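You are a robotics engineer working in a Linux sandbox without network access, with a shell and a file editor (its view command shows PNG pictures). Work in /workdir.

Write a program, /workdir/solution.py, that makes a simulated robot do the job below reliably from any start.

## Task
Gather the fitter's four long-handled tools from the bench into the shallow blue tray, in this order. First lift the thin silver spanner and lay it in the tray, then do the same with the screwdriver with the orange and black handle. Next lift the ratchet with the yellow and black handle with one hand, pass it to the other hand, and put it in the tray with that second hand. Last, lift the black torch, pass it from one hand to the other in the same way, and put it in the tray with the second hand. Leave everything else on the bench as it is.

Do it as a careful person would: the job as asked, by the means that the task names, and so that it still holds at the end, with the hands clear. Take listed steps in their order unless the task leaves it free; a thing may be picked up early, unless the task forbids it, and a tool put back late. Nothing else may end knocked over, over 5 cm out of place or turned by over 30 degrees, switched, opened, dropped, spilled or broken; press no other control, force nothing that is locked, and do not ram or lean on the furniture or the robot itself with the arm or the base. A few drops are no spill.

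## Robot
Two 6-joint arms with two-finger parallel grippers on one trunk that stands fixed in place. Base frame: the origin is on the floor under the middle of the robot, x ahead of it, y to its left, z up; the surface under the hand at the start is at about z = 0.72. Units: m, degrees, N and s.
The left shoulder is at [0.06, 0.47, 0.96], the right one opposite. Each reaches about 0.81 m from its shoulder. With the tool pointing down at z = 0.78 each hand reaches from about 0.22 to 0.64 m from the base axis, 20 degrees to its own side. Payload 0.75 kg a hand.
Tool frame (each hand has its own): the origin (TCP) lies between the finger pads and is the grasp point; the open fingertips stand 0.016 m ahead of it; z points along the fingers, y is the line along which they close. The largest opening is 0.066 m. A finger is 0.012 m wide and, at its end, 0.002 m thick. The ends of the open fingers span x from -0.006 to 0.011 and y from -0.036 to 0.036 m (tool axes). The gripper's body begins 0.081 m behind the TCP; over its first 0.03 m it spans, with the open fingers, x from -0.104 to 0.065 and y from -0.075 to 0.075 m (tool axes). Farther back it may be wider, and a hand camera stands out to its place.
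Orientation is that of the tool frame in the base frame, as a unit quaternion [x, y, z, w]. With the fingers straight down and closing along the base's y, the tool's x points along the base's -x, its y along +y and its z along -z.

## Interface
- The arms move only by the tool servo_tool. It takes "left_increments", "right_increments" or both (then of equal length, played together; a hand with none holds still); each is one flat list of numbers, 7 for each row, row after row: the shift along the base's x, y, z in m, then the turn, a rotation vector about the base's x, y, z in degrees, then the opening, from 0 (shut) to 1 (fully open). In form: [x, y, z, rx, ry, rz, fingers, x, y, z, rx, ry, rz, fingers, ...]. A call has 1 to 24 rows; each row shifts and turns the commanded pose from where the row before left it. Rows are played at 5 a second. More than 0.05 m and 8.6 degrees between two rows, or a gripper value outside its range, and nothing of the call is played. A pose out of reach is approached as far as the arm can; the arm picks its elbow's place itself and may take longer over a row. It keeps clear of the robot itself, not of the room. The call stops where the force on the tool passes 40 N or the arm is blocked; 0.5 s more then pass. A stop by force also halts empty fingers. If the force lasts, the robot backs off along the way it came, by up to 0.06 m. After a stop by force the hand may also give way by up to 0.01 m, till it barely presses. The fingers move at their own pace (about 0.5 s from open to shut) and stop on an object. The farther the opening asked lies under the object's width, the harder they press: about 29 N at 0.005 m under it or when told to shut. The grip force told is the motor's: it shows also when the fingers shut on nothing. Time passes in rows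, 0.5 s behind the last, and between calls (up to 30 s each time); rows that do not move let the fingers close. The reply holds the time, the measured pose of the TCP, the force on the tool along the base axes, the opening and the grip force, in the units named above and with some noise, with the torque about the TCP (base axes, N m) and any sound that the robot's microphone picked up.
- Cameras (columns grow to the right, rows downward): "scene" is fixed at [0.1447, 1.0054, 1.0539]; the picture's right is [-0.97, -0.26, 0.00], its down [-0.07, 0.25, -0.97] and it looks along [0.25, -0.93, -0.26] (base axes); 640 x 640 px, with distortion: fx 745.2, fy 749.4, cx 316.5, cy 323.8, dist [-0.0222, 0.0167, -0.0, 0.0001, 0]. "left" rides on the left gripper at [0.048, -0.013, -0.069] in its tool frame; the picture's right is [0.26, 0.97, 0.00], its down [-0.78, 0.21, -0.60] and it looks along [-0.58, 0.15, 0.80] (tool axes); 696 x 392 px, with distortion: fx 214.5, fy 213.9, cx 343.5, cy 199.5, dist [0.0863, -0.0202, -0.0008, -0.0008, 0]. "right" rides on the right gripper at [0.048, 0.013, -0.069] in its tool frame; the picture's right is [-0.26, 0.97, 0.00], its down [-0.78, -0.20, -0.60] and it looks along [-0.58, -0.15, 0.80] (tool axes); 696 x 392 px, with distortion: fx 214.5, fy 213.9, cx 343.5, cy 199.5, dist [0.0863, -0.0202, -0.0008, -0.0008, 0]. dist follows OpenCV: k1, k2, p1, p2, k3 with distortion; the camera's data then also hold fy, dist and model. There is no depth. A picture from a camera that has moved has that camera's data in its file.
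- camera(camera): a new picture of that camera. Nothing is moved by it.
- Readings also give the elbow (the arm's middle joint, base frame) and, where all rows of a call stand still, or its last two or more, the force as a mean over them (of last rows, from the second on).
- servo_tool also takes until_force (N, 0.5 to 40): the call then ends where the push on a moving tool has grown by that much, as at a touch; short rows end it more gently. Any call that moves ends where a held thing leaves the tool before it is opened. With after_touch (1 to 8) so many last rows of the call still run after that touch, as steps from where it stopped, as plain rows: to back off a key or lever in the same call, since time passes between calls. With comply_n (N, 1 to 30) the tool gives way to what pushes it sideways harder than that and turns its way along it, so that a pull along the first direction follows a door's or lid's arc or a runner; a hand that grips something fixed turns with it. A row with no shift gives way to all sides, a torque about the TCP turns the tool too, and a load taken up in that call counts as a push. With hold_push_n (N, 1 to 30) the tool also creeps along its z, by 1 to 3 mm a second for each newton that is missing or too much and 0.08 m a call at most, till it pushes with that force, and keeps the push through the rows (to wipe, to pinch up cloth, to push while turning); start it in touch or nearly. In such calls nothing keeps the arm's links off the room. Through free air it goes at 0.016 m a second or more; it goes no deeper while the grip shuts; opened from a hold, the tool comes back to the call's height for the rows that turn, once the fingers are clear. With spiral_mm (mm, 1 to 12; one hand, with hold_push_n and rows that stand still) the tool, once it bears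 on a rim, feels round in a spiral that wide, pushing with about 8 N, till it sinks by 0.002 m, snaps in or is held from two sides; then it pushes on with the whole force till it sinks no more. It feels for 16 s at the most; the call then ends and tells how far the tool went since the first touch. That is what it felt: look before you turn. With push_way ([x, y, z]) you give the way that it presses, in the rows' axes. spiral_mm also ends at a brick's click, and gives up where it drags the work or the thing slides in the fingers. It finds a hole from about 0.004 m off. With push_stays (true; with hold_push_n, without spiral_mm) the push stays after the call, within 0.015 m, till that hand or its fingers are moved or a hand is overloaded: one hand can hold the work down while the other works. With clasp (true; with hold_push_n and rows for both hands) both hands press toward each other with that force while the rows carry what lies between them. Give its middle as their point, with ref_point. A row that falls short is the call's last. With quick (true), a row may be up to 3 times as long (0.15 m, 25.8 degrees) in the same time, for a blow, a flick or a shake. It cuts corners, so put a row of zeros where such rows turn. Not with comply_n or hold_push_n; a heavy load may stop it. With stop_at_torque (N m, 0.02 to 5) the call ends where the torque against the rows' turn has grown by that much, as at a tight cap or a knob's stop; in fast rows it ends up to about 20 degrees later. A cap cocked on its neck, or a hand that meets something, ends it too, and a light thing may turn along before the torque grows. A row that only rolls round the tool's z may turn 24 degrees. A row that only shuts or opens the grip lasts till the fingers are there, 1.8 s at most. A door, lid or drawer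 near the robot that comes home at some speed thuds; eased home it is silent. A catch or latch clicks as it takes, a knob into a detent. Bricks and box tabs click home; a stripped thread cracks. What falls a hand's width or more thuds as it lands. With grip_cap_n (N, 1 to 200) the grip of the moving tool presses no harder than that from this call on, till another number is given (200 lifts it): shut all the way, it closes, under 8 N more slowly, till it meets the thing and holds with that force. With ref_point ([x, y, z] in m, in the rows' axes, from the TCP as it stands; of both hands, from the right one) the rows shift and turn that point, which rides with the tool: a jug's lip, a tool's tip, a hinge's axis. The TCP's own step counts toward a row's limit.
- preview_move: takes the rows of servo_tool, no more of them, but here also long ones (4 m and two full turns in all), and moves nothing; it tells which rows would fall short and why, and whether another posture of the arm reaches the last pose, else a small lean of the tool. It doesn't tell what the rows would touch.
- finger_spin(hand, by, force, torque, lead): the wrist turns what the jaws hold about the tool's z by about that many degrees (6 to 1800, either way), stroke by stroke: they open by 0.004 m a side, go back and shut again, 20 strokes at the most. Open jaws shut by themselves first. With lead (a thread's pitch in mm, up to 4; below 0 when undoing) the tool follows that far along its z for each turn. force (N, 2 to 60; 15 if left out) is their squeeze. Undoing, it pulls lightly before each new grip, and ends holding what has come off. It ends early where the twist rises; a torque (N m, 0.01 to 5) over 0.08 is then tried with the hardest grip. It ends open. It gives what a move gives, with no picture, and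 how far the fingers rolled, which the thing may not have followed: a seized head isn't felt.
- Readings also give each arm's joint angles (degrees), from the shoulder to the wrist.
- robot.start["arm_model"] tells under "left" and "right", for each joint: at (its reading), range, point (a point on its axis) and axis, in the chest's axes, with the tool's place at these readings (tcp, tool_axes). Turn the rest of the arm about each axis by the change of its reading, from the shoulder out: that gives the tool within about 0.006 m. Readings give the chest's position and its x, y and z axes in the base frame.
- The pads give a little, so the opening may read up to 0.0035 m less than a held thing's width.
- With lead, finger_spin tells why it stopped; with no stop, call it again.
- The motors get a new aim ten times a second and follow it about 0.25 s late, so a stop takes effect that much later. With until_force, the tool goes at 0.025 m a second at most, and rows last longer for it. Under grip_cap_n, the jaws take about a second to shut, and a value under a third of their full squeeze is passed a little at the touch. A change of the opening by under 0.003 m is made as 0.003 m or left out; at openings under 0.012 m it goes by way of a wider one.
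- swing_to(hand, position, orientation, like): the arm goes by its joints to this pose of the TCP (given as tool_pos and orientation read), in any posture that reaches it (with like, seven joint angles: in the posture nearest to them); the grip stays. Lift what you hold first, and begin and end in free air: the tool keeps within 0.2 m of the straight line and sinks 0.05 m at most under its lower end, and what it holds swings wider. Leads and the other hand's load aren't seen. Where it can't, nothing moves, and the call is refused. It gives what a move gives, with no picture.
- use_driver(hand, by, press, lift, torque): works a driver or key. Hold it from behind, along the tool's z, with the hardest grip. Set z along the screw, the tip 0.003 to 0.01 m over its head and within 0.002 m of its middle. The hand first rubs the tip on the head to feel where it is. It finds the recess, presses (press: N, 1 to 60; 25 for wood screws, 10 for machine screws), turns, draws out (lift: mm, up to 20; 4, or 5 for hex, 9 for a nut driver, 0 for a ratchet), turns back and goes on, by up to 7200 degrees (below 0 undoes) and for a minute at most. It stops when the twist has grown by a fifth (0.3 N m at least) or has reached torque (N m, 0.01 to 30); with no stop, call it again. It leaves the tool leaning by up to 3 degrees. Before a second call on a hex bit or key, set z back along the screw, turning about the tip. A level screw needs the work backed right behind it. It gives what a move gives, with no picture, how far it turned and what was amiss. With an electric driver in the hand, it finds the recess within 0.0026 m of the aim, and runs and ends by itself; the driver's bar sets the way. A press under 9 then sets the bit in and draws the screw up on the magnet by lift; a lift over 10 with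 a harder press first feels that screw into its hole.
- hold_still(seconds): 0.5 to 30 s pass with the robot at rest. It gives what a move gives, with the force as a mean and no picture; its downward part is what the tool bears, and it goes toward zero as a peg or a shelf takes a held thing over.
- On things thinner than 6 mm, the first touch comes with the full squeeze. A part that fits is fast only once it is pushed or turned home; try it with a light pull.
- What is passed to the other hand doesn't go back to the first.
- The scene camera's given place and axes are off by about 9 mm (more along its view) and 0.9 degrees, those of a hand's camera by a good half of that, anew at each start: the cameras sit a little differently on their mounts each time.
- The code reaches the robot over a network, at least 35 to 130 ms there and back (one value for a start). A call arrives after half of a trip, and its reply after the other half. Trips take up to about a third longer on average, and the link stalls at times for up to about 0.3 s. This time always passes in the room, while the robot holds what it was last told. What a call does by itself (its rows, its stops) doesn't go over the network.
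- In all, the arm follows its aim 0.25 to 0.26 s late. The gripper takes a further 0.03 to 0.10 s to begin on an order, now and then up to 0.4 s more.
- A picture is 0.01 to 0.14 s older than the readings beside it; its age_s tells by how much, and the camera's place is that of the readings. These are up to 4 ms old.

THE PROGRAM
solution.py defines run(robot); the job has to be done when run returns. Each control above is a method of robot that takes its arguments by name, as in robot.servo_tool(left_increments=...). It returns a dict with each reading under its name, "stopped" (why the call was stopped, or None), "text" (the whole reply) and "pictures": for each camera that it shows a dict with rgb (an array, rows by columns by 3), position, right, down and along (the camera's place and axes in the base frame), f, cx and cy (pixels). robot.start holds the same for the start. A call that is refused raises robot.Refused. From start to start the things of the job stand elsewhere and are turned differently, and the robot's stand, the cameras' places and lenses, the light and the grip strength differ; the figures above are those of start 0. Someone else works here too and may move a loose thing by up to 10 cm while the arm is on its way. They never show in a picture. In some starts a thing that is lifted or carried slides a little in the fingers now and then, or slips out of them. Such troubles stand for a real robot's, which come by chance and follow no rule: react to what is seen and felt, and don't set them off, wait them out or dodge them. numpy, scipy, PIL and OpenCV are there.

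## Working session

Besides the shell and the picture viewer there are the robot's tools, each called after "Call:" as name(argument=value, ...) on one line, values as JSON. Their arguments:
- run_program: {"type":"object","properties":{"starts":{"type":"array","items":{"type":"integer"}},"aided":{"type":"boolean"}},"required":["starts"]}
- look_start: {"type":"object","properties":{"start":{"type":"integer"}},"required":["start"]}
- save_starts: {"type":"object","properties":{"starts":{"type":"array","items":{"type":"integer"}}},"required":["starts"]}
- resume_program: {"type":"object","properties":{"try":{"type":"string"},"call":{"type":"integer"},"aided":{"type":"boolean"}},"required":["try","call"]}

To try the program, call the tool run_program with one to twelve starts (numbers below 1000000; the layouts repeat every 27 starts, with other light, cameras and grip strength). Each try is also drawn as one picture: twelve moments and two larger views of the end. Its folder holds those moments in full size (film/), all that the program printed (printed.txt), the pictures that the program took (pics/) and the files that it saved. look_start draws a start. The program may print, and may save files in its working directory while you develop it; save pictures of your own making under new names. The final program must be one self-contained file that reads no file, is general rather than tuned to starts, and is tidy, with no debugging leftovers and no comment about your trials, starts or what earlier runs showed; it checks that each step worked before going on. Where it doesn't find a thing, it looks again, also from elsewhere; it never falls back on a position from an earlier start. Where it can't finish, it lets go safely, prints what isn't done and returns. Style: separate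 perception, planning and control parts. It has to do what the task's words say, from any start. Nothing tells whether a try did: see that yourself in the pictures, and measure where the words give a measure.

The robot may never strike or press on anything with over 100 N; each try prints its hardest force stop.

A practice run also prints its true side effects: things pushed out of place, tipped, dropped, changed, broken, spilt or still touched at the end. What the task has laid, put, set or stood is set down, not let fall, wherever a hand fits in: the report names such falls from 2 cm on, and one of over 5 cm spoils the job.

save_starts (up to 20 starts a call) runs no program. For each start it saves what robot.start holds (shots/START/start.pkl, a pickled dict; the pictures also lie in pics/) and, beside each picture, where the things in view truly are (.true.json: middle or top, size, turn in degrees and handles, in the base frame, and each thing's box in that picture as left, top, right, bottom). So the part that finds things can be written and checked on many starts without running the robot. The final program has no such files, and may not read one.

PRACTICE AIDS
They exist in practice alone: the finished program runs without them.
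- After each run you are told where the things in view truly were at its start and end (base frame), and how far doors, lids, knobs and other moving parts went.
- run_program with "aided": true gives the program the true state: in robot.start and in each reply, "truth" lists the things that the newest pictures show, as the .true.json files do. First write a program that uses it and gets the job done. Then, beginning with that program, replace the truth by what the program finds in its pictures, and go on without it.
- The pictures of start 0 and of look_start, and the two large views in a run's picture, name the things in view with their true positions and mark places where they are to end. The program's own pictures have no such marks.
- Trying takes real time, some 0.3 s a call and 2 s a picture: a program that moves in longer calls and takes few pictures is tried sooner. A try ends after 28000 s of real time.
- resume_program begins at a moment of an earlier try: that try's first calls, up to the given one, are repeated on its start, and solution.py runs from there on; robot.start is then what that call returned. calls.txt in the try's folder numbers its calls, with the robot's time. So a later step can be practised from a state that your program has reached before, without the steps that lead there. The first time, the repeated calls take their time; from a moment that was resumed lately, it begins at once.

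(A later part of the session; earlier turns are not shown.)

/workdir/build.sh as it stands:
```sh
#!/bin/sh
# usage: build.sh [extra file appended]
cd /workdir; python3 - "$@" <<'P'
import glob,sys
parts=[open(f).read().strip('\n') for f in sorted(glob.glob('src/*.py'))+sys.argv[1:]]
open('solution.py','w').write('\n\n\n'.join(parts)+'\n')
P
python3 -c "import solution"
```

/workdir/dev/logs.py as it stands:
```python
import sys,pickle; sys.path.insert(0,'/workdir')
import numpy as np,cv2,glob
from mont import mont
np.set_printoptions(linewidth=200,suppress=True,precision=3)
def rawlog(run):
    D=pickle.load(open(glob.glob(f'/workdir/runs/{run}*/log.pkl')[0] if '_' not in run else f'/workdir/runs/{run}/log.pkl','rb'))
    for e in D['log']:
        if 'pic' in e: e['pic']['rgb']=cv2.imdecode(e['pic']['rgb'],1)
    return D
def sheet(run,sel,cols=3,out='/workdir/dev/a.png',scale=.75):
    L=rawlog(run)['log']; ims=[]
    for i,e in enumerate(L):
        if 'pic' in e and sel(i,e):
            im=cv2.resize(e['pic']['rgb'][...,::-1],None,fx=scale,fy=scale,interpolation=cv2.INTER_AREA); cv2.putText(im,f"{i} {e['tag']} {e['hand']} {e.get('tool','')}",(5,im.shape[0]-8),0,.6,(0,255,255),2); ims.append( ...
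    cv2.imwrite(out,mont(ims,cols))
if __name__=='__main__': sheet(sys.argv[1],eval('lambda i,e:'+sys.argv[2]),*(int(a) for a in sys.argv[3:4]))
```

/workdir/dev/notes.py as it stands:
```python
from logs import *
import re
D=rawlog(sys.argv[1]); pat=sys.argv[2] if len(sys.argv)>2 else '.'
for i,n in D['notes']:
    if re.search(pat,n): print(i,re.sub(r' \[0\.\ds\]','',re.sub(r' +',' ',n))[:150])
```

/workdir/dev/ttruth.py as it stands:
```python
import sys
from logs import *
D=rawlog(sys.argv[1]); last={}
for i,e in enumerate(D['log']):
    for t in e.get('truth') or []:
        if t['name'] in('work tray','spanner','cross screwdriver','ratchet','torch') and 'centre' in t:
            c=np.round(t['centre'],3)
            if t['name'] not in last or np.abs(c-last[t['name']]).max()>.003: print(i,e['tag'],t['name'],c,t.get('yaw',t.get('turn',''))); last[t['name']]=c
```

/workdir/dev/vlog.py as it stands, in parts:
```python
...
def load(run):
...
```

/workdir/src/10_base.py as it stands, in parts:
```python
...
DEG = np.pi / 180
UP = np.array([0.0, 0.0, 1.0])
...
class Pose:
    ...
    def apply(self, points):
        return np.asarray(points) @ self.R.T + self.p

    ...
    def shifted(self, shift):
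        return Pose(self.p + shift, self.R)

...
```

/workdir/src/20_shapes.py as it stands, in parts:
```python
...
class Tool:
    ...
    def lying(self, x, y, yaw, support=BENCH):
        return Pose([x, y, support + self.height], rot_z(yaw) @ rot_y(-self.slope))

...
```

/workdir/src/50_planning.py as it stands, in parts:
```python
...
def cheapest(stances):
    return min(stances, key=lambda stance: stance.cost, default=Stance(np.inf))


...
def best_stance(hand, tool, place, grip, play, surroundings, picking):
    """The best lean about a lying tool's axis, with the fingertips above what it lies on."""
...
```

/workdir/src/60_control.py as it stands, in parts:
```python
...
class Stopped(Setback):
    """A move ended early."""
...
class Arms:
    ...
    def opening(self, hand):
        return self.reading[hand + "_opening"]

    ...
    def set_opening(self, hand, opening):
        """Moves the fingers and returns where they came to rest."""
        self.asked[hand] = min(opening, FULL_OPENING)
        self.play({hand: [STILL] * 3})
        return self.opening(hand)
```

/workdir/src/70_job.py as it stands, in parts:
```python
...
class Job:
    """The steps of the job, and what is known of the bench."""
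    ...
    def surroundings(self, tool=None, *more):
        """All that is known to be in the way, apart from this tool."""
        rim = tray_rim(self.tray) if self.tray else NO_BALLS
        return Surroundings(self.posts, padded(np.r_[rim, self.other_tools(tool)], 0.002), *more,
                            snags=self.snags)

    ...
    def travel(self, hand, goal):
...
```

Call:
run_program(starts=[9,2,11,17,20,22], aided=true)

```text
start 9: the program ran to its end; ended at 410 s after 218 calls; force stops 0; side effects: none; picture: runs/036_start9/film.png
truly, at the start (base frame, m): spanner middle [0.395, -0.287, 0.724], turned 115.0 degrees; work tray top [0.37, 0.049, 0.722], turned -161.0 degrees; cross screwdriver middle [0.33, 0.401, 0.735], turned -36.0 degrees; ratchet middle [0.448, 0.269, 0.736], turned 173.0 degrees; work tray middle [0.37, 0.049, 0.731], turned -161.0 degrees; torch middle [0.388, 0.669, 0.742], turned 113.0 degrees; cleaner spray bottle trigger middle [0.554, -0.105, 0.9], turned to -0.0 degrees (shut 0.0, open 20.0); cleaner spray bottle middle [0.57, -0.132, 0.832], turned -60.0 degrees; red-taped reject bush middle [0.63, -0.01, 0.756], turned -90.0 degrees; metal sleeve middle [0.61, 0.398, 0.755], turned -90.0 degrees; grooved bush middle [0.65, 0.11, 0.756], turned -90.0 degrees; rubber stamp middle [0.58, 0.518, 0.759], turned -80.0 degrees; right bench drawer middle [0.395, -0.207, 0.594], slid to 0.0 (shut 0.0, open 0.34)
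truly, at the end (base frame, m): spanner middle [0.357, 0.028, 0.728], turned -162.0 degrees; work tray top [0.371, 0.047, 0.722], turned -163.0 degrees; cross screwdriver middle [0.373, 0.058, 0.739], turned -160.0 degrees; ratchet middle [0.34, 0.093, 0.737], turned -164.0 degrees; work tray middle [0.371, 0.047, 0.731], turned -163.0 degrees; torch middle [0.361, -0.003, 0.739], turned 16.0 degrees; oil bottle cap middle [0.58, -0.302, 0.897], turned -90.0 degrees; way oil bottle middle [0.58, -0.302, 0.811], turned -90.0 degrees; rubber stamp middle [0.58, 0.518, 0.759], turned -80.0 degrees; metal sleeve middle [0.61, 0.398, 0.755], turned -90.0 degrees; left bench drawer middle [0.395, 0.387, 0.594], slid to 0.0 (shut 0.0, open 0.34); cleaner spray bottle trigger middle [0.554, -0.105, 0.9], turned to -0.0 degrees (shut 0.0, open 20.0); cleaner spray bottle middle [0.57, -0.132, 0.832], turned -60.0 degrees
truly, parts that move: cleaner spray bottle trigger turns from 0 (shut) to 20 (open) degrees: -0 at the start, -0 to -0 on the way, -0 at the end; right bench drawer slides from 0 (shut) to 340 (open) mm: 0 at the start, 0 to 0 on the way, 0 at the end; gauge plunger slides from 0 (shut) to 14 (open) mm: -0 at the start, -0 to -0 on the way, -0 at the end; press ram slides from 0 (shut) to 19 (open) mm: 0 at the start, 0 to 0 on the way, 0 at the end; press lever turns from 0 (shut) to 58 (open) degrees: -0 at the start, -0 to -0 on the way, -0 at the end; left bench drawer slides from 0 (shut) to 340 (open) mm: 0 at the start, 0 to 0 on the way, 0 at the end; parts scale tare button slides from 0 (shut) to 2 (open) mm: -0 at the start, -0 to -0 on the way, -0 at the end
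fault ('screwdriver', 'carry', 0.85)
The spanner: stopped in row 8 (right hand): the held thing left the tool.
The screwdriver: injected drop.
All four lie in the tray.

start 2: the program ran to its end; ended at 439 s after 219 calls; force stops 0; side effects: none; picture: runs/036_start2/film.png
truly, at the start (base frame, m): spanner middle [0.368, -0.442, 0.724], turned -175.0 degrees; work tray top [0.409, -0.168, 0.722], turned -1.0 degrees; cross screwdriver middle [0.43, 0.22, 0.735], turned 0.0 degrees; ratchet middle [0.315, 0.081, 0.736], turned -56.0 degrees; work tray middle [0.409, -0.168, 0.731], turned -1.0 degrees; torch middle [0.462, 0.408, 0.742], turned -128.0 degrees; cleaner spray bottle trigger middle [0.554, -0.313, 0.9], turned to -0.0 degrees (shut 0.0, open 20.0); cleaner spray bottle middle [0.57, -0.34, 0.832], turned -60.0 degrees; metal sleeve middle [0.61, 0.19, 0.755], turned -90.0 degrees; grooved bush middle [0.65, 0.11, 0.756], turned -90.0 degrees; red-taped reject bush middle [0.63, -0.01, 0.756], turned -90.0 degrees; rubber stamp middle [0.58, 0.31, 0.759], turned -80.0 degrees
truly, at the end (base frame, m): spanner middle [0.435, -0.132, 0.728], turned -180.0 degrees; work tray top [0.418, -0.158, 0.722], turned -3.0 degrees; cross screwdriver middle [0.406, -0.154, 0.732], turned 175.0 degrees; ratchet middle [0.409, -0.107, 0.743], turned 178.0 degrees; work tray middle [0.418, -0.158, 0.731], turned -3.0 degrees; torch middle [0.392, -0.192, 0.739], turned 178.0 degrees; cleaner spray bottle trigger middle [0.554, -0.313, 0.9], turned to -0.0 degrees (shut 0.0, open 20.0); oil bottle cap middle [0.58, -0.51, 0.897], turned -90.0 degrees; cleaner spray bottle middle [0.57, -0.34, 0.832], turned -60.0 degrees;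 way oil bottle middle [0.58, -0.51, 0.811], turned -90.0 degrees; rubber stamp middle [0.58, 0.31, 0.759], turned -80.0 degrees
truly, parts that move: cleaner spray bottle trigger turns from 0 (shut) to 20 (open) degrees: -0 at the start, -0 to -0 on the way, -0 at the end; gauge plunger slides from 0 (shut) to 14 (open) mm: -0 at the start, -0 to -0 on the way, -0 at the end; press ram slides from 0 (shut) to 19 (open) mm: 0 at the start, 0 to 0 on the way, 0 at the end; press lever turns from 0 (shut) to 58 (open) degrees: -0 at the start, -0 to -0 on the way, -0 at the end; right bench drawer slides from 0 (shut) to 340 (open) mm: 0 at the start, 0 to 0 on the way, 0 at the end; parts scale tare button slides from 0 (shut) to 2 (open) mm: -0 at the start, -0 to -0 on the way, -0 at the end; left bench drawer slides from 0 (shut) to 340 (open) mm: 0 at the start, 0 to 0 on the way, 0 at the end
fault ('ratchet', 'carry', 0.5)
The ratchet: injected drop.
All four lie in the tray.

start 11: the program ran to its end; ended at 412 s after 224 calls; force stops 0; side effects: none; picture: runs/036_start11/film.png
truly, at the start (base frame, m): spanner middle [0.345, -0.309, 0.724], turned -10.0 degrees; work tray top [0.358, -0.038, 0.722], turned 159.0 degrees; cross screwdriver middle [0.38, 0.336, 0.735], turned 0.0 degrees; ratchet middle [0.419, 0.207, 0.736], turned -47.0 degrees; work tray middle [0.358, -0.038, 0.731], turned 159.0 degrees; torch middle [0.414, 0.58, 0.742], turned -162.0 degrees; rubber stamp middle [0.53, 0.426, 0.759], turned -80.0 degrees; metal sleeve middle [0.56, 0.306, 0.755], turned -90.0 degrees; cleaner spray bottle trigger middle [0.504, -0.197, 0.9], turned to -0.0 degrees (shut 0.0, open 20.0); cleaner spray bottle middle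 [0.52, -0.224, 0.832], turned -60.0 degrees; red-taped reject bush middle [0.58, -0.06, 0.756], turned -90.0 degrees; marker pen middle [0.655, 0.5, 0.729], turned -96.0 degrees; grooved bush middle [0.6, 0.06, 0.756], turned -90.0 degrees
truly, at the end (base frame, m): spanner middle [0.335, -0.044, 0.728], turned -17.0 degrees; work tray top [0.356, -0.042, 0.722], turned 159.0 degrees; cross screwdriver middle [0.366, -0.031, 0.739], turned -15.0 degrees; ratchet middle [0.367, 0.002, 0.737], turned 161.0 degrees; work tray middle [0.356, -0.042, 0.731], turned 159.0 degrees; torch middle [0.363, -0.087, 0.739], turned 159.0 degrees; oil bottle cap middle [0.53, -0.394, 0.897], turned -90.0 degrees; cleaner spray bottle trigger middle [0.504, -0.197, 0.9], turned to -0.0 degrees (shut 0.0, open 20.0); way oil bottle middle [0.53, -0.394, 0.811], turned -90.0 degrees; cleaner spray bottle middle [0.52, -0.224, 0.832], turned -60.0 degrees; rubber stamp middle [0.53, 0.426, 0.759], turned -80.0 degrees; metal sleeve middle [0.56, 0.306, 0.755], turned -90.0 degrees
truly, parts that move: cleaner spray bottle trigger turns from 0 (shut) to 20 (open) degrees: -0 at the start, -0 to -0 on the way, -0 at the end; gauge plunger slides from 0 (shut) to 14 (open) mm: -0 at the start, -0 to -0 on the way, -0 at the end; parts scale tare button slides from 0 (shut) to 2 (open) mm: -0 at the start, -0 to -0 on the way, -0 at the end; press ram slides from 0 (shut) to 19 (open) mm: 0 at the start, 0 to 0 on the way, 0 at the end; press lever turns from 0 (shut) to 58 (open) degrees: -0 at the start, -0 to -0 on the way, -0 at the end
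fault ('ratchet', 'offer', 0.8)
The ratchet: injected drop.
All four lie in the tray.

start 17: the program ran to its end; ended at 456 s after 230 calls; force stops 0; side effects: torch was dropped, not set down; torch was let fall 10 cm into its place; picture: runs/036_start17/film.png
truly, at the start (base frame, m): spanner middle [0.464, -0.32, 0.724], turned 102.0 degrees; work tray top [0.37, -0.028, 0.722], turned 114.0 degrees; cross screwdriver middle [0.48, 0.356, 0.735], turned 0.0 degrees; ratchet middle [0.471, 0.195, 0.736], turned 9.0 degrees; work tray middle [0.37, -0.028, 0.731], turned 114.0 degrees; torch middle [0.518, 0.545, 0.742], turned -4.0 degrees; cleaner spray bottle trigger middle [0.604, -0.177, 0.9], turned to -0.0 degrees (shut 0.0, open 20.0); metal sleeve middle [0.66, 0.326, 0.755], turned -90.0 degrees; cleaner spray bottle middle [0.62, -0.204, 0.832], turned -60.0 degrees; rubber stamp middle [0.63, 0.446, 0.759], turned -80.0 degrees; red-taped reject bush middle [0.68, -0.01, 0.756], turned -90.0 degrees; grooved bush middle [0.7, 0.11, 0.756], turned -90.0 degrees
truly, at the end (base frame, m): spanner middle [0.401, 0.003, 0.728], turned -65.0 degrees; work tray top [0.379, -0.023, 0.722], turned 118.0 degrees; cross screwdriver middle [0.383, -0.031, 0.739], turned -63.0 degrees; ratchet middle [0.434, -0.003, 0.737], turned -64.0 degrees; work tray middle [0.379, -0.023, 0.731], turned 118.0 degrees; torch middle [0.324, -0.019, 0.746], turned -63.0 degrees; oil bottle cap middle [0.63, -0.374, 0.897], turned -90.0 degrees; cleaner spray bottle trigger middle [0.604, -0.177, 0.9], turned to -0.0 degrees (shut 0.0, open 20.0); way oil bottle middle [0.63, -0.374, 0.811], turned -90.0 degrees; rubber stamp middle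 [0.63, 0.446, 0.759], turned -80.0 degrees; cleaner spray bottle middle [0.62, -0.204, 0.832], turned -60.0 degrees
truly, parts that move: cleaner spray bottle trigger turns from 0 (shut) to 20 (open) degrees: -0 at the start, -0 to -0 on the way, -0 at the end; press lever turns from 0 (shut) to 58 (open) degrees: -0 at the start, -0 to -0 on the way, -0 at the end; left bench drawer slides from 0 (shut) to 340 (open) mm: 0 at the start, 0 to 0 on the way, 0 at the end; right bench drawer slides from 0 (shut) to 340 (open) mm: 0 at the start, 0 to 0 on the way, 0 at the end; gauge plunger slides from 0 (shut) to 14 (open) mm: -0 at the start, -0 to -0 on the way, -0 at the end; press ram slides from 0 (shut) to 19 (open) mm: 0 at the start, 0 to 0 on the way, 0 at the end; parts scale tare button slides from 0 (shut) to 2 (open) mm: -0 at the start, -0 to -0 on the way, -0 at the end
fault ('torch', 'carry', 0.5)
The screwdriver: it has been moved.
The torch: stopped in row 15 (left hand): the held thing left the tool.
The torch: injected drop.
All four lie in the tray.

start 20: the program ran to its end; ended at 447 s after 220 calls; force stops 0; side effects: none; picture: runs/036_start20/film.png
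truly, at the start (base frame, m): spanner middle [0.492, -0.35, 0.724], turned 121.0 degrees; work tray top [0.444, 0.014, 0.722], turned -179.0 degrees; cross screwdriver middle [0.413, 0.329, 0.735], turned 122.0 degrees; ratchet middle [0.41, 0.135, 0.736], turned 1.0 degrees; work tray middle [0.444, 0.014, 0.731], turned -179.0 degrees; torch middle [0.55, 0.416, 0.742], turned -102.0 degrees; rubber stamp middle [0.63, 0.351, 0.759], turned -80.0 degrees; metal sleeve middle [0.66, 0.231, 0.755], turned -90.0 degrees; cleaner spray bottle trigger middle [0.604, -0.272, 0.9], turned to -0.0 degrees (shut 0.0, open 20.0); grooved bush middle [0.7, 0.16, 0.756], turned -90.0 degrees
truly, at the end (base frame, m): spanner middle [0.424, 0.007, 0.728], turned 179.0 degrees; work tray top [0.444, 0.016, 0.722], turned -179.0 degrees; cross screwdriver middle [0.454, 0.03, 0.739], turned -179.0 degrees; ratchet middle [0.433, 0.071, 0.736], turned -179.0 degrees; work tray middle [0.444, 0.016, 0.731], turned -179.0 degrees; torch middle [0.425, -0.026, 0.739], turned -3.0 degrees; cleaner spray bottle trigger middle [0.604, -0.272, 0.9], turned to -0.0 degrees (shut 0.0, open 20.0); oil bottle cap middle [0.63, -0.469, 0.897], turned -90.0 degrees; cleaner spray bottle middle [0.62, -0.299, 0.832], turned -60.0 degrees; way oil bottle middle [0.63, -0.469, 0.811], turned -90.0 degrees; rubber stamp middle [0.63, 0.351, 0.759], turned -80.0 degrees
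truly, parts that move: cleaner spray bottle trigger turns from 0 (shut) to 20 (open) degrees: -0 at the start, -0 to -0 on the way, -0 at the end; press lever turns from 0 (shut) to 58 (open) degrees: -0 at the start, -0 to -0 on the way, -0 at the end; left bench drawer slides from 0 (shut) to 340 (open) mm: 0 at the start, 0 to 0 on the way, 0 at the end; right bench drawer slides from 0 (shut) to 340 (open) mm: 0 at the start, 0 to 0 on the way, 0 at the end; gauge plunger slides from 0 (shut) to 14 (open) mm: -0 at the start, -0 to -0 on the way, -0 at the end; parts scale tare button slides from 0 (shut) to 2 (open) mm: -0 at the start, -0 to -0 on the way, -0 at the end
fault ('ratchet', 'offer', 1)
The spanner: stopped in row 7 (right hand): the held thing left the tool.
The ratchet: injected drop.
All four lie in the tray.

start 22: the program ran to its end; ended at 439 s after 221 calls; force stops 0; side effects: none; picture: runs/036_start22/film.png
truly, at the start (base frame, m): spanner middle [0.306, -0.404, 0.724], turned -28.0 degrees; work tray top [0.295, -0.057, 0.722], turned 175.0 degrees; cross screwdriver middle [0.246, 0.242, 0.735], turned 78.0 degrees; ratchet middle [0.425, 0.156, 0.736], turned 90.0 degrees; work tray middle [0.295, -0.057, 0.731], turned 175.0 degrees; torch middle [0.286, 0.462, 0.742], turned 128.0 degrees; rubber stamp middle [0.53, 0.29, 0.759], turned -80.0 degrees; cleaner spray bottle trigger middle [0.504, -0.333, 0.9], turned to -0.0 degrees (shut 0.0, open 20.0); metal sleeve middle [0.56, 0.17, 0.755], turned -90.0 degrees; grooved bush middle [0.6, 0.11, 0.756], turned -90.0 degrees; red-taped reject bush middle [0.58, -0.01, 0.756], turned -90.0 degrees
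truly, at the end (base frame, m): spanner middle [0.282, -0.026, 0.728], turned -4.0 degrees; work tray top [0.297, -0.054, 0.722], turned 176.0 degrees; cross screwdriver middle [0.304, -0.071, 0.739], turned -14.0 degrees; ratchet middle [0.313, 0.002, 0.736], turned -4.0 degrees; work tray middle [0.297, -0.054, 0.731], turned 176.0 degrees; torch middle [0.293, -0.108, 0.742], turned 173.0 degrees; cleaner spray bottle trigger middle [0.504, -0.333, 0.9], turned to -0.0 degrees (shut 0.0, open 20.0); oil bottle cap middle [0.53, -0.53, 0.897], turned -90.0 degrees; cleaner spray bottle middle [0.52, -0.36, 0.832], turned -60.0 degrees; way oil bottle middle [0.53, -0.53, 0.811], turned -90.0 degrees; rubber stamp middle [0.53, 0.29, 0.759], turned -80.0 degrees; metal sleeve middle [0.56, 0.17, 0.755], turned -90.0 degrees
truly, parts that move: cleaner spray bottle trigger turns from 0 (shut) to 20 (open) degrees: -0 at the start, -0 to -0 on the way, -0 at the end; gauge plunger slides from 0 (shut) to 14 (open) mm: -0 at the start, -0 to -0 on the way, -0 at the end; parts scale tare button slides from 0 (shut) to 2 (open) mm: -0 at the start, -0 to -0 on the way, -0 at the end; press ram slides from 0 (shut) to 19 (open) mm: 0 at the start, 0 to 0 on the way, 0 at the end; press lever turns from 0 (shut) to 58 (open) degrees: -0 at the start, -0 to -0 on the way, -0 at the end; right bench drawer slides from 0 (shut) to 340 (open) mm: 0 at the start, 0 to 0 on the way, 0 at the end; left bench drawer slides from 0 (shut) to 340 (open) mm: 0 at the start, 0 to 0 on the way, 0 at the end
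fault ('torch', 'offer', 0.8)
The torch: it has been moved.
The torch: injected drop.
All four lie in the tray.
```

```bash
cd /workdir/dev && python3 notes.py ../runs/036_start17 | sed -n '/==== torch/,$p' | cut -c1-150; python3 ttruth.py ../runs/036_start17 | tail -22
```

```text
146 ==== torch
146 plan_grasp torch left>right cost 0.0 open 0.054 tilt 3
146 plan_grasp torch right>left cost 59556.1 open 0.054 tilt 51
149 search_tool torch 1 0.57/1.00 at [0.511 0.552 0.739] -3
149 plan_grasp torch left>right cost 0.0 open 0.054 tilt 3
151 still_there torch True 0.53/0.79 at [0.51 0.553 0.739] -2
153 close_in left short 0.0 off [ 1. -2. -0.]
154 still_there torch True 0.45/0.78 at [0.514 0.553 0.739] -3
155 set_opening left 0.000 -> 0.0268
156 plan_laying torch right cost 0.9 at [-24. 42. 21.] tilt 3
156 plan_pass [0.33477123 0. 0.88 ] 0 cost 2.2
157 >>>> The torch: stopped in row 15 (left hand): the held thing left the tool.
158 set_opening left 0.014 -> 0.014
161 plan_grasp torch left>right cost 0.2 open 0.054 tilt 3
161 plan_grasp torch right>left cost 27.0 open 0.046 tilt 46
163 search_tool torch 1 0.52/0.82 at [0.37 0.148 0.738] -14
165 fit_tray (None, 1)
165 fit_tray (None, 1)
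165 search_tool torch 1 0.62/0.91 at [0.361 0.15 0.739] -14
165 search_tool screwdriver 1 0.00/0.00 at [ 0.372 -0.03 0.734] -67
165 search_tool ratchet 1 0.00/0.00 at [ 0.42 -0.006 0.734] -65
165 plan_grasp torch left>right cost 1.0 open 0.046 tilt 9
167 still_there torch True 0.57/0.71 at [0.36 0.151 0.739] -13
169 close_in left short 1.7 off [-0. -0. -2.]
170 still_there torch True 0.53/0.60 at [0.36 0.15 0.739] -14
171 set_opening left 0.000 -> 0.028
172 plan_laying torch right cost 0.9 at [-24. 42. 21.] tilt 3
172 plan_pass [0.33436961 0. 0.88 ] 0 cost 2.2
175 fit_offered torch 0.66/0.46 at [0.329 0. 0.881] -0 d [-7. 1. -0.] swing -0 x 0.012
175 plan_pass [0.33096322 0. 0.88 ] 0 cost 1.6
179 close_in right short 1.2 off [-0. 0. -1.]
180 set_opening right 0.000 -> 0.028
181 set_opening left 0.056 -> 0.0559
183 plan_laying torch right cost 0.9 at [-24. 45. 21.] tilt 9
185 set_opening right 0.040 -> 0.04
186 set_opening right 0.000 -> 0.0
186 >>>> The torch: injected drop.
188 set_opening right 0.014 -> 0.014
190 plan_laying torch right cost 1.6 at [-24. 42. 21.] tilt 3
190 plan_grasp torch right>right cost 1.6 open 0.046 tilt 9
190 plan_grasp torch left>right cost 6.8 open 0.046 tilt 32
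192 fit_tray ('[-0. 1. 0.] -0.1', 1)
192 search_tool torch 1 0.74/0.99 at [ 0.319 -0.026 0.739] -61
192 search_tool screwdriver 1 0.65/0.83 at [ 0.38 -0.03 0.732] -72
192 search_tool ratchet 1 0.57/0.40 at [ 0.425 -0.009 0.732] -64
194 fit_tray ('[ 0. -0. 0.] 0.1', 1)
194 search_tool torch 1 0.68/0.82 at [ 0.319 -0.028 0.739] -61
194 search_tool screwdriver 1 0.65/0.82 at [ 0.38 -0.031 0.732] -72
194 search_tool ratchet 1 0.91/0.22 at [ 0.427 -0.008 0.734] -65
196 fit_tray ('[-0. 0. 0.] -0.0', 1)
196 search_tool torch 1 0.67/0.82 at [ 0.319 -0.028 0.739] -61
196 search_tool screwdriver 1 0.64/0.78 at [ 0.378 -0.031 0.734] -72
196 search_tool ratchet 1 0.88/0.24 at [ 0.427 -0.008 0.734] -65
196 plan_laying torch right cost 0.2 at [25. 39. 21.] tilt 3
196 plan_grasp torch right>right cost 0.2 open 0.054 tilt 3
199 still_there torch True 0.64/0.61 at [ 0.32 -0.029 0.741] -61
203 close_in right short -1.6 off [ 1. -0. 2.]
204 still_there torch True 0.60/0.54 at [ 0.318 -0.029 0.741] -61
205 set_opening right 0.000 -> 0.0346
206 plan_laying torch right cost 0.0 at [25. 39. 21.] tilt 3
208 find_swing torch 0.0
211 fit_tray ('[ 1. -4. 0.] 3.1', 1)
215 close_in right short 5.8 off [ 1. 3. -6.]
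216 set_opening right 0.036 -> 0.0361
222 fit_tray ('[ 2. -5. 0.] 0.7', 1)
222 search_tool torch 1 0.67/0.83 at [ 0.326 -0.012 0.741] -64
222 lies_in torch True [31. 44. 21.] -3
222 ==== screwdriver
224 fit_tray ('[-0. -0. 0.] 0.0', 1)
224 search_tool screwdriver 1 0.57/0.90 at [ 0.385 -0.026 0.734] -61
224 lies_in screwdriver True [-8. -1. 14.] -0
224 ==== ratchet
226 fit_tray ('[-1. 1. 0.] -0.0', 1)
226 search_tool ratchet 1 0.58/0.80 at [0.428 0.007 0.732] -62
226 lies_in ratchet True [ 0. -56. 14.] -0
230 >>>> All four lie in the tray.
92 confirm_grip cross screwdriver [ 0.366 -0.037  0.898] -67.0
95 watch_tray cross screwdriver [ 0.368 -0.036  0.782] -67.0
104 inspect spanner [ 0.395 -0.004  0.728] -68.0
104 inspect cross screwdriver [ 0.372 -0.037  0.739] -67.0
119 examine_offer ratchet [ 0.354 -0.002  0.881] -9.0
131 confirm_grip ratchet [ 0.421 -0.015  0.899] -64.0
134 watch_tray ratchet [ 0.418 -0.013  0.782] -65.0
145 inspect spanner [ 0.391 -0.006  0.728] -68.0
145 inspect ratchet [ 0.425 -0.014  0.737] -66.0
162 inspect torch [0.36  0.145 0.736] -14.0
174 examine_offer torch [ 0.331 -0.008  0.879] 2.0
191 inspect cross screwdriver [ 0.377 -0.036  0.739] -72.0
191 inspect torch [ 0.318 -0.029  0.746] -62.0
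207 confirm_grip spanner [0.399 0.002 0.728] -64.0
207 confirm_grip cross screwdriver [ 0.38  -0.033  0.739] -62.0
207 confirm_grip ratchet [ 0.432 -0.004  0.737] -63.0
207 confirm_grip work tray [ 0.376 -0.025  0.731] 119.0
207 confirm_grip torch [ 0.323 -0.019  0.845] -66.0
210 watch_tray torch [ 0.324 -0.023  0.787] -66.0
221 inspect cross screwdriver [ 0.383 -0.031  0.739] -63.0
221 inspect work tray [ 0.379 -0.023  0.731] 118.0
221 inspect torch [ 0.324 -0.019  0.746] -63.0
```

```bash
cd /workdir && cat > dev/inject3.py <<'E'
import os
def _ticket():
    for k in range(100):
        try: os.close(os.open(f'/tmp/ticket{k}',os.O_CREAT|os.O_EXCL)); return k
        except FileExistsError: pass
# drop a tool crosswise over the tray: (tool, yaw against the tray, offset along, across)
FAULTS=[('ratchet',55,.0,.07),('torch',70,.02,.03),('ratchet',90,-.04,0),('torch',40,-.03,-.06),('screwdriver',60,.0,.05),('ratchet',30,.03,-.03),
        ('torch',90,.05,.0),('ratchet',-60,.05,.04),('spanner',60,0,.07),('torch',-30,0,0),('screwdriver',90,.03,0),('ratchet',-35,-.06,.06)]
FAULT=[]
_rise=Job.rise
def _r(s,hand):
    _rise(s,hand)
    if not FAULT: FAULT.extend([FAULTS[_ticket()%len(FAULTS)],True]); print('fault',FAULT[0])
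    name,yaw,a,b=FAULT[0]
    if FAULT[1] and s.load and s.load.tool.name==name and s.load.hand==hand:
        FAULT[1]=False; t=s.load.tool; best=[]
        for sg in(1,-1):
            for fl in(0,180):
                p=s.tray.apply([sg*a,sg*b,0]); pl=t.lying(*p[:2],s.tray.yaw+(yaw+fl)*DEG).shifted(UP*.11)
                best.append(best_stance(hand,t,pl,s.load.in_hand,0.02,s.surroundings(),False))
        try: s.travel(hand,cheapest(best).pose)
        except Setback as e: print('mid',e)
        s.arms.set_opening(hand,s.arms.opening(hand)+.012); s.arms.set_opening(hand,0); raise Stopped('injected drop')
Job.rise=_r
E
rm -f /tmp/ticket*; ./build.sh dev/spy.py dev/inject3.py
```

```text
(no output)
```

Call:
run_program(starts=[0,1,10,15,21,25], aided=true)

```text
start 0: the program ran to its end; ended at 410 s after 219 calls; force stops 0; side effects: none; picture: runs/037_start0/film.png
truly, at the start (base frame, m): spanner middle [0.32, -0.409, 0.724], turned 111.0 degrees; work tray top [0.369, -0.113, 0.722], turned 51.0 degrees; cross screwdriver middle [0.466, 0.277, 0.735], turned -156.0 degrees; ratchet middle [0.49, 0.113, 0.736], turned -14.0 degrees; work tray middle [0.369, -0.113, 0.731], turned 51.0 degrees; torch middle [0.464, 0.488, 0.742], turned 80.0 degrees; rubber stamp middle [0.622, 0.34, 0.759], turned -80.0 degrees; cleaner spray bottle trigger middle [0.596, -0.283, 0.9], turned to -0.0 degrees (shut 0.0, open 20.0); metal sleeve middle [0.652, 0.22, 0.755], turned -90.0 degrees; grooved bush middle [0.65, 0.11, 0.756], turned -90.0 degrees; cleaner spray bottle middle [0.612, -0.31, 0.832], turned -60.0 degrees; red-taped reject bush middle [0.63, -0.01, 0.756], turned -90.0 degrees; right bench drawer middle [0.395,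 -0.207, 0.594], slid to 0.0 (shut 0.0, open 0.34); left bench drawer middle [0.395, 0.387, 0.594], slid to 0.0 (shut 0.0, open 0.34); marker pen middle [0.705, 0.55, 0.729], turned -96.0 degrees
truly, at the end (base frame, m): spanner middle [0.365, -0.082, 0.728], turned -128.0 degrees; work tray top [0.37, -0.114, 0.722], turned 50.0 degrees; cross screwdriver middle [0.368, -0.118, 0.732], turned -131.0 degrees; ratchet middle [0.326, -0.084, 0.736], turned -130.0 degrees; work tray middle [0.37, -0.114, 0.731], turned 50.0 degrees; torch middle [0.389, -0.16, 0.746], turned -128.0 degrees; cleaner spray bottle trigger middle [0.596, -0.283, 0.9], turned to -0.0 degrees (shut 0.0, open 20.0); oil bottle cap middle [0.622, -0.48, 0.897], turned -90.0 degrees; cleaner spray bottle middle [0.612, -0.31, 0.832], turned -60.0 degrees; way oil bottle middle [0.622, -0.48, 0.811], turned -90.0 degrees; left bench drawer middle [0.395, 0.387, 0.594], slid to 0.0 (shut 0.0, open 0.34); rubber stamp middle [0.622, 0.34, 0.759], turned -80.0 degrees
truly, parts that move: cleaner spray bottle trigger turns from 0 (shut) to 20 (open) degrees: -0 at the start, -0 to -0 on the way, -0 at the end; right bench drawer slides from 0 (shut) to 340 (open) mm: 0 at the start, 0 to 0 on the way, 0 at the end; left bench drawer slides from 0 (shut) to 340 (open) mm: 0 at the start, 0 to 0 on the way, 0 at the end; gauge plunger slides from 0 (shut) to 14 (open) mm: -0 at the start, -0 to -0 on the way, -0 at the end; press ram slides from 0 (shut) to 19 (open) mm: 0 at the start, 0 to 0 on the way, 0 at the end; press lever turns from 0 (shut) to 58 (open) degrees: -0 at the start, -0 to -0 on the way, -0 at the end; parts scale tare button slides from 0 (shut) to 2 (open) mm: -0 at the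 start, -0 to -0 on the way, -0 at the end
fault ('torch', 70, 0.02, 0.03)
The screwdriver: it has been moved.
mid the arm fell short
The torch: injected drop.
All four lie in the tray.

start 1: the program ran to its end; ended at 447 s after 229 calls; force stops 0; side effects: ratchet was dropped, not set down; ratchet was let fall 8 cm into its place; picture: runs/037_start1/film.png
truly, at the start (base frame, m): spanner middle [0.438, -0.379, 0.724], turned -62.0 degrees; work tray top [0.395, -0.136, 0.722], turned 158.0 degrees; cross screwdriver middle [0.546, 0.174, 0.735], turned -94.0 degrees; ratchet middle [0.374, 0.177, 0.736], turned -162.0 degrees; work tray middle [0.395, -0.136, 0.731], turned 158.0 degrees; torch middle [0.315, 0.382, 0.742], turned 72.0 degrees; cleaner spray bottle trigger middle [0.592, -0.283, 0.9], turned to -0.0 degrees (shut 0.0, open 20.0); cleaner spray bottle middle [0.608, -0.31, 0.832], turned -60.0 degrees; grooved bush middle [0.65, 0.11, 0.756], turned -90.0 degrees; red-taped reject bush middle [0.63, -0.01, 0.756], turned -90.0 degrees; oil bottle cap middle [0.618, -0.48, 0.897], turned -90.0 degrees; metal sleeve middle [0.648, 0.22, 0.755], turned -90.0 degrees; rubber stamp middle [0.618, 0.34, 0.759], turned -80.0 degrees; way oil bottle middle [0.618, -0.48, 0.811], turned -90.0 degrees
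truly, at the end (base frame, m): spanner middle [0.383, -0.151, 0.728], turned -24.0 degrees; work tray top [0.404, -0.143, 0.722], turned 158.0 degrees; cross screwdriver middle [0.413, -0.14, 0.735], turned -20.0 degrees; ratchet middle [0.414, -0.097, 0.736], turned 159.0 degrees; work tray middle [0.404, -0.143, 0.731], turned 158.0 degrees; torch middle [0.411, -0.191, 0.739], turned 158.0 degrees; cleaner spray bottle trigger middle [0.592, -0.283, 0.9], turned to -0.0 degrees (shut 0.0, open 20.0); oil bottle cap middle [0.618, -0.48, 0.897], turned -90.0 degrees; cleaner spray bottle middle [0.608, -0.31, 0.832], turned -60.0 degrees; way oil bottle middle [0.618, -0.48, 0.811], turned -90.0 degrees; rubber stamp middle [0.618, 0.34, 0.759], turned -80.0 degrees
truly, parts that move: cleaner spray bottle trigger turns from 0 (shut) to 20 (open) degrees: -0 at the start, -0 to -0 on the way, -0 at the end; gauge plunger slides from 0 (shut) to 14 (open) mm: -0 at the start, -0 to -0 on the way, -0 at the end; press ram slides from 0 (shut) to 19 (open) mm: 0 at the start, 0 to 0 on the way, 0 at the end; press lever turns from 0 (shut) to 58 (open) degrees: -0 at the start, -0 to -0 on the way, -0 at the end; right bench drawer slides from 0 (shut) to 340 (open) mm: 0 at the start, 0 to 0 on the way, 0 at the end; parts scale tare button slides from 0 (shut) to 2 (open) mm: -0 at the start, -0 to -0 on the way, -0 at the end; left bench drawer slides from 0 (shut) to 340 (open) mm: 0 at the start, 0 to 0 on the way, 0 at the end
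fault ('ratchet', 30, 0.03, -0.03)
The ratchet: injected drop.
The ratchet: something was in the way.
All four lie in the tray.

start 10: the program ran to its end; ended at 436 s after 225 calls; force stops 1, the hardest at 40 N; side effects: torch on the floor; picture: runs/037_start10/film.png
truly, at the start (base frame, m): spanner middle [0.355, -0.425, 0.724], turned 116.0 degrees; work tray top [0.332, -0.17, 0.722], turned -106.0 degrees; cross screwdriver middle [0.297, 0.296, 0.735], turned -84.0 degrees; ratchet middle [0.414, 0.174, 0.736], turned -97.0 degrees; work tray middle [0.332, -0.17, 0.731], turned -106.0 degrees; torch middle [0.375, 0.482, 0.742], turned -143.0 degrees; cleaner spray bottle trigger middle [0.504, -0.248, 0.9], turned to -0.0 degrees (shut 0.0, open 20.0); cleaner spray bottle middle [0.52, -0.275, 0.832], turned -60.0 degrees; oil bottle cap middle [0.53, -0.445, 0.897], turned -90.0 degrees; way oil bottle middle [0.53, -0.445, 0.811], turned -90.0 degrees; red-taped reject bush middle [0.58, -0.01, 0.756], turned -90.0 degrees; metal sleeve middle [0.56, 0.255, 0.755], turned -90.0 degrees; gauge plunger middle [0.775, -0.25, 0.901], slid to -0.0 (shut 0.0, open 0.014); grooved bush middle [0.6, 0.11, 0.756], turned -90.0 degrees; rubber stamp middle [0.53, 0.375, 0.759], turned -80.0 degrees; parts scale tare button middle [0.704, -0.065, 0.739], slid to -0.0 (shut 0.0, open 0.002)
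truly, at the end (base frame, m): spanner middle [0.319, -0.143, 0.728], turned -105.0 degrees; work tray top [0.33, -0.167, 0.722], turned -106.0 degrees; cross screwdriver middle [0.337, -0.176, 0.732], turned -107.0 degrees; ratchet middle [0.385, -0.171, 0.736], turned -105.0 degrees; work tray middle [0.33, -0.167, 0.731], turned -106.0 degrees; oil bottle cap middle [0.53, -0.445, 0.897], turned -90.0 degrees; cleaner spray bottle trigger middle [0.504, -0.248, 0.9], turned to -0.0 degrees (shut 0.0, open 20.0); way oil bottle middle [0.53, -0.445, 0.811], turned -90.0 degrees; cleaner spray bottle middle [0.52, -0.275, 0.832], turned -60.0 degrees; rubber stamp middle [0.53, 0.375, 0.759], turned -80.0 degrees; metal sleeve middle [0.56, 0.255, 0.755], turned -90.0 degrees; left bench drawer middle [0.345, 0.387, 0.594], slid to 0.0 (shut 0.0, open 0.34)
truly, parts that move: cleaner spray bottle trigger turns from 0 (shut) to 20 (open) degrees: -0 at the start, -0 to -0 on the way, -0 at the end; gauge plunger slides from 0 (shut) to 14 (open) mm: -0 at the start, -0 to -0 on the way, -0 at the end; parts scale tare button slides from 0 (shut) to 2 (open) mm: -0 at the start, -0 to -0 on the way, -0 at the end; press ram slides from 0 (shut) to 19 (open) mm: 0 at the start, 0 to 0 on the way, 0 at the end; press lever turns from 0 (shut) to 58 (open) degrees: -0 at the start, -0 to -0 on the way, -0 at the end; left bench drawer slides from 0 (shut) to 340 (open) mm: 0 at the start, 0 to 0 on the way, 0 at the end
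The spanner: stopped in row 1 (right hand): the force on the tool passed its limit at 40 N (the readings are from after the stop).
fault ('torch', 40, -0.03, -0.06)
The torch: injected drop.
The torch: it isn't where it was expected.
Stopped: the torch wasn't found.
Not seen in the tray: torch.

start 15: the program ran to its end; ended at 454 s after 237 calls; force stops 3, the hardest at 40 N; side effects: none; picture: runs/037_start15/film.png
truly, at the start (base frame, m): spanner middle [0.324, -0.478, 0.724], turned -14.0 degrees; work tray top [0.3, -0.207, 0.722], turned 25.0 degrees; cross screwdriver middle [0.458, 0.246, 0.735], turned 86.0 degrees; ratchet middle [0.324, 0.128, 0.736], turned -77.0 degrees; work tray middle [0.3, -0.207, 0.731], turned 25.0 degrees; torch middle [0.363, 0.454, 0.742], turned 170.0 degrees; cleaner spray bottle trigger middle [0.504, -0.334, 0.9], turned to -0.0 degrees (shut 0.0, open 20.0); cleaner spray bottle middle [0.52, -0.361, 0.832], turned -60.0 degrees; metal sleeve middle [0.56, 0.169, 0.755], turned -90.0 degrees; grooved bush middle [0.6, 0.11, 0.756], turned -90.0 degrees; rubber stamp middle [0.53, 0.289, 0.759], turned -80.0 degrees; red-taped reject bush middle [0.58, -0.01, 0.756], turned -90.0 degrees; way oil bottle middle [0.53, -0.531, 0.811], turned -90.0 degrees; gauge plunger middle [0.775, -0.25, 0.901], slid to -0.0 (shut 0.0, open 0.014)
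truly, at the end (base frame, m): spanner middle [0.317, -0.173, 0.728], turned -153.0 degrees; work tray top [0.301, -0.205, 0.722], turned 25.0 degrees; cross screwdriver middle [0.307, -0.227, 0.736], turned -164.0 degrees; ratchet middle [0.289, -0.211, 0.741], turned -154.0 degrees; work tray middle [0.301, -0.205, 0.731], turned 25.0 degrees; torch middle [0.283, -0.162, 0.739], turned 29.0 degrees; cleaner spray bottle trigger middle [0.504, -0.334, 0.9], turned to -0.0 degrees (shut 0.0, open 20.0); oil bottle cap middle [0.53, -0.531, 0.897], turned -90.0 degrees; cleaner spray bottle middle [0.52, -0.361, 0.832], turned -60.0 degrees; way oil bottle middle [0.53, -0.531, 0.811], turned -90.0 degrees; rubber stamp middle [0.53, 0.289, 0.759], turned -80.0 degrees; metal sleeve middle [0.56, 0.169, 0.755], turned -90.0 degrees
truly, parts that move: cleaner spray bottle trigger turns from 0 (shut) to 20 (open) degrees: -0 at the start, -0 to -0 on the way, -0 at the end; gauge plunger slides from 0 (shut) to 14 (open) mm: -0 at the start, -0 to -0 on the way, -0 at the end; parts scale tare button slides from 0 (shut) to 2 (open) mm: -0 at the start, -0 to -0 on the way, -0 at the end; press ram slides from 0 (shut) to 19 (open) mm: 0 at the start, 0 to 0 on the way, 0 at the end; press lever turns from 0 (shut) to 58 (open) degrees: -0 at the start, -0 to -0 on the way, -0 at the end; right bench drawer slides from 0 (shut) to 340 (open) mm: 0 at the start, 0 to 0 on the way, 0 at the end
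The spanner: it has been moved.
fault ('ratchet', 55, 0.0, 0.07)
The ratchet: injected drop.
All four lie in the tray.

start 21: the program ran to its end; ended at 309 s after 161 calls; force stops 1, the hardest at 40 N; side effects: screwdriver was dropped, not set down; cross screwdriver was let fall 8 cm into its place; picture: runs/037_start21/film.png
truly, at the start (base frame, m): spanner middle [0.452, -0.457, 0.724], turned 111.0 degrees; work tray top [0.356, -0.125, 0.722], turned -161.0 degrees; cross screwdriver middle [0.346, 0.296, 0.735], turned -1.0 degrees; ratchet middle [0.325, 0.089, 0.736], turned -6.0 degrees; work tray middle [0.356, -0.125, 0.731], turned -161.0 degrees; torch middle [0.348, 0.415, 0.742], turned -18.0 degrees; cleaner spray bottle trigger middle [0.582, -0.283, 0.9], turned to -0.0 degrees (shut 0.0, open 20.0); metal sleeve middle [0.638, 0.22, 0.755], turned -90.0 degrees; rubber stamp middle [0.608, 0.34, 0.759], turned -80.0 degrees; cleaner spray bottle middle [0.598, -0.31, 0.832], turned -60.0 degrees; grooved bush middle [0.65, 0.11, 0.756], turned -90.0 degrees; red-taped reject bush middle [0.63, -0.01, 0.756], turned -90.0 degrees
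truly, at the end (base frame, m): spanner middle [0.368, -0.097, 0.728], turned -159.0 degrees; work tray top [0.356, -0.125, 0.722], turned -161.0 degrees; cross screwdriver middle [0.273, -0.095, 0.754], turned -76.0 degrees; ratchet middle [0.325, 0.089, 0.736], turned -6.0 degrees; work tray middle [0.356, -0.125, 0.731], turned -161.0 degrees; torch middle [0.348, 0.415, 0.742], turned -18.0 degrees; cleaner spray bottle trigger middle [0.582, -0.283, 0.9], turned to -0.0 degrees (shut 0.0, open 20.0); oil bottle cap middle [0.608, -0.48, 0.897], turned -90.0 degrees; cleaner spray bottle middle [0.598, -0.31, 0.832], turned -60.0 degrees; way oil bottle middle [0.608, -0.48, 0.811], turned -90.0 degrees; rubber stamp middle [0.608, 0.34, 0.759], turned -80.0 degrees; left bench drawer middle [0.395, 0.387, 0.594], slid to 0.0 (shut 0.0, open 0.34)
truly, parts that move: cleaner spray bottle trigger turns from 0 (shut) to 20 (open) degrees: -0 at the start, -0 to -0 on the way, -0 at the end; gauge plunger slides from 0 (shut) to 14 (open) mm: -0 at the start, -0 to -0 on the way, -0 at the end; press ram slides from 0 (shut) to 19 (open) mm: 0 at the start, 0 to 0 on the way, 0 at the end; press lever turns from 0 (shut) to 58 (open) degrees: -0 at the start, -0 to -0 on the way, -0 at the end; left bench drawer slides from 0 (shut) to 340 (open) mm: 0 at the start, 0 to 0 on the way, 0 at the end; right bench drawer slides from 0 (shut) to 340 (open) mm: 0 at the start, 0 to 0 on the way, 0 at the end; parts scale tare button slides from 0 (shut) to 2 (open) mm: -0 at the start, -0 to -0 on the way, -0 at the end
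The spanner: it has been moved.
fault ('screwdriver', 60, 0.0, 0.05)
The screwdriver: injected drop.
The screwdriver: it has been moved.
The screwdriver: it isn't where it was expected.
Stopped: the screwdriver wasn't found.
Not seen in the tray: screwdriver, ratchet, torch.

start 25: the program ran to its end; ended at 435 s after 211 calls; force stops 0; side effects: none; picture: runs/037_start25/film.png
truly, at the start (base frame, m): spanner middle [0.405, -0.268, 0.724], turned -25.0 degrees; work tray top [0.33, 0.085, 0.722], turned 116.0 degrees; cross screwdriver middle [0.307, 0.391, 0.735], turned 89.0 degrees; ratchet middle [0.517, 0.304, 0.736], turned -5.0 degrees; work tray middle [0.33, 0.085, 0.731], turned 116.0 degrees; torch middle [0.443, 0.628, 0.742], turned -50.0 degrees; cleaner spray bottle trigger middle [0.554, -0.11, 0.9], turned to -0.0 degrees (shut 0.0, open 20.0); rubber stamp middle [0.58, 0.514, 0.759], turned -80.0 degrees; metal sleeve middle [0.61, 0.394, 0.755], turned -90.0 degrees; cleaner spray bottle middle [0.57, -0.137, 0.832], turned -60.0 degrees; red-taped reject bush middle [0.63, -0.01, 0.756], turned -90.0 degrees; marker pen middle [0.705, 0.55, 0.729], turned -96.0 degrees; grooved bush middle [0.65, 0.11, 0.756], turned -90.0 degrees; oil bottle cap middle [0.58, -0.306, 0.897], turned -90.0 degrees
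truly, at the end (base frame, m): spanner middle [0.323, 0.059, 0.728], turned -62.0 degrees; work tray top [0.327, 0.084, 0.722], turned 116.0 degrees; cross screwdriver middle [0.338, 0.093, 0.739], turned -65.0 degrees; ratchet middle [0.379, 0.097, 0.736], turned -65.0 degrees; work tray middle [0.327, 0.084, 0.731], turned 116.0 degrees; torch middle [0.299, 0.042, 0.739], turned 115.0 degrees; oil bottle cap middle [0.58, -0.306, 0.897], turned -90.0 degrees; way oil bottle middle [0.58, -0.306, 0.811], turned -90.0 degrees; rubber stamp middle [0.58, 0.514, 0.759], turned -80.0 degrees; metal sleeve middle [0.61, 0.394, 0.755], turned -90.0 degrees; cleaner spray bottle trigger middle [0.554, -0.11, 0.9], turned to -0.0 degrees (shut 0.0, open 20.0); cleaner spray bottle middle [0.57, -0.137, 0.832], turned -60.0 degrees
truly, parts that move: cleaner spray bottle trigger turns from 0 (shut) to 20 (open) degrees: -0 at the start, -0 to -0 on the way, -0 at the end; gauge plunger slides from 0 (shut) to 14 (open) mm: -0 at the start, -0 to -0 on the way, -0 at the end; press ram slides from 0 (shut) to 19 (open) mm: 0 at the start, 0 to 0 on the way, 0 at the end; press lever turns from 0 (shut) to 58 (open) degrees: -0 at the start, -0 to -0 on the way, -0 at the end; left bench drawer slides from 0 (shut) to 340 (open) mm: 0 at the start, 0 to 0 on the way, 0 at the end; right bench drawer slides from 0 (shut) to 340 (open) mm: 0 at the start, 0 to 0 on the way, 0 at the end; parts scale tare button slides from 0 (shut) to 2 (open) mm: -0 at the start, -0 to -0 on the way, -0 at the end
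fault ('ratchet', 90, -0.04, 0)
The ratchet: injected drop.
All four lie in the tray.
```

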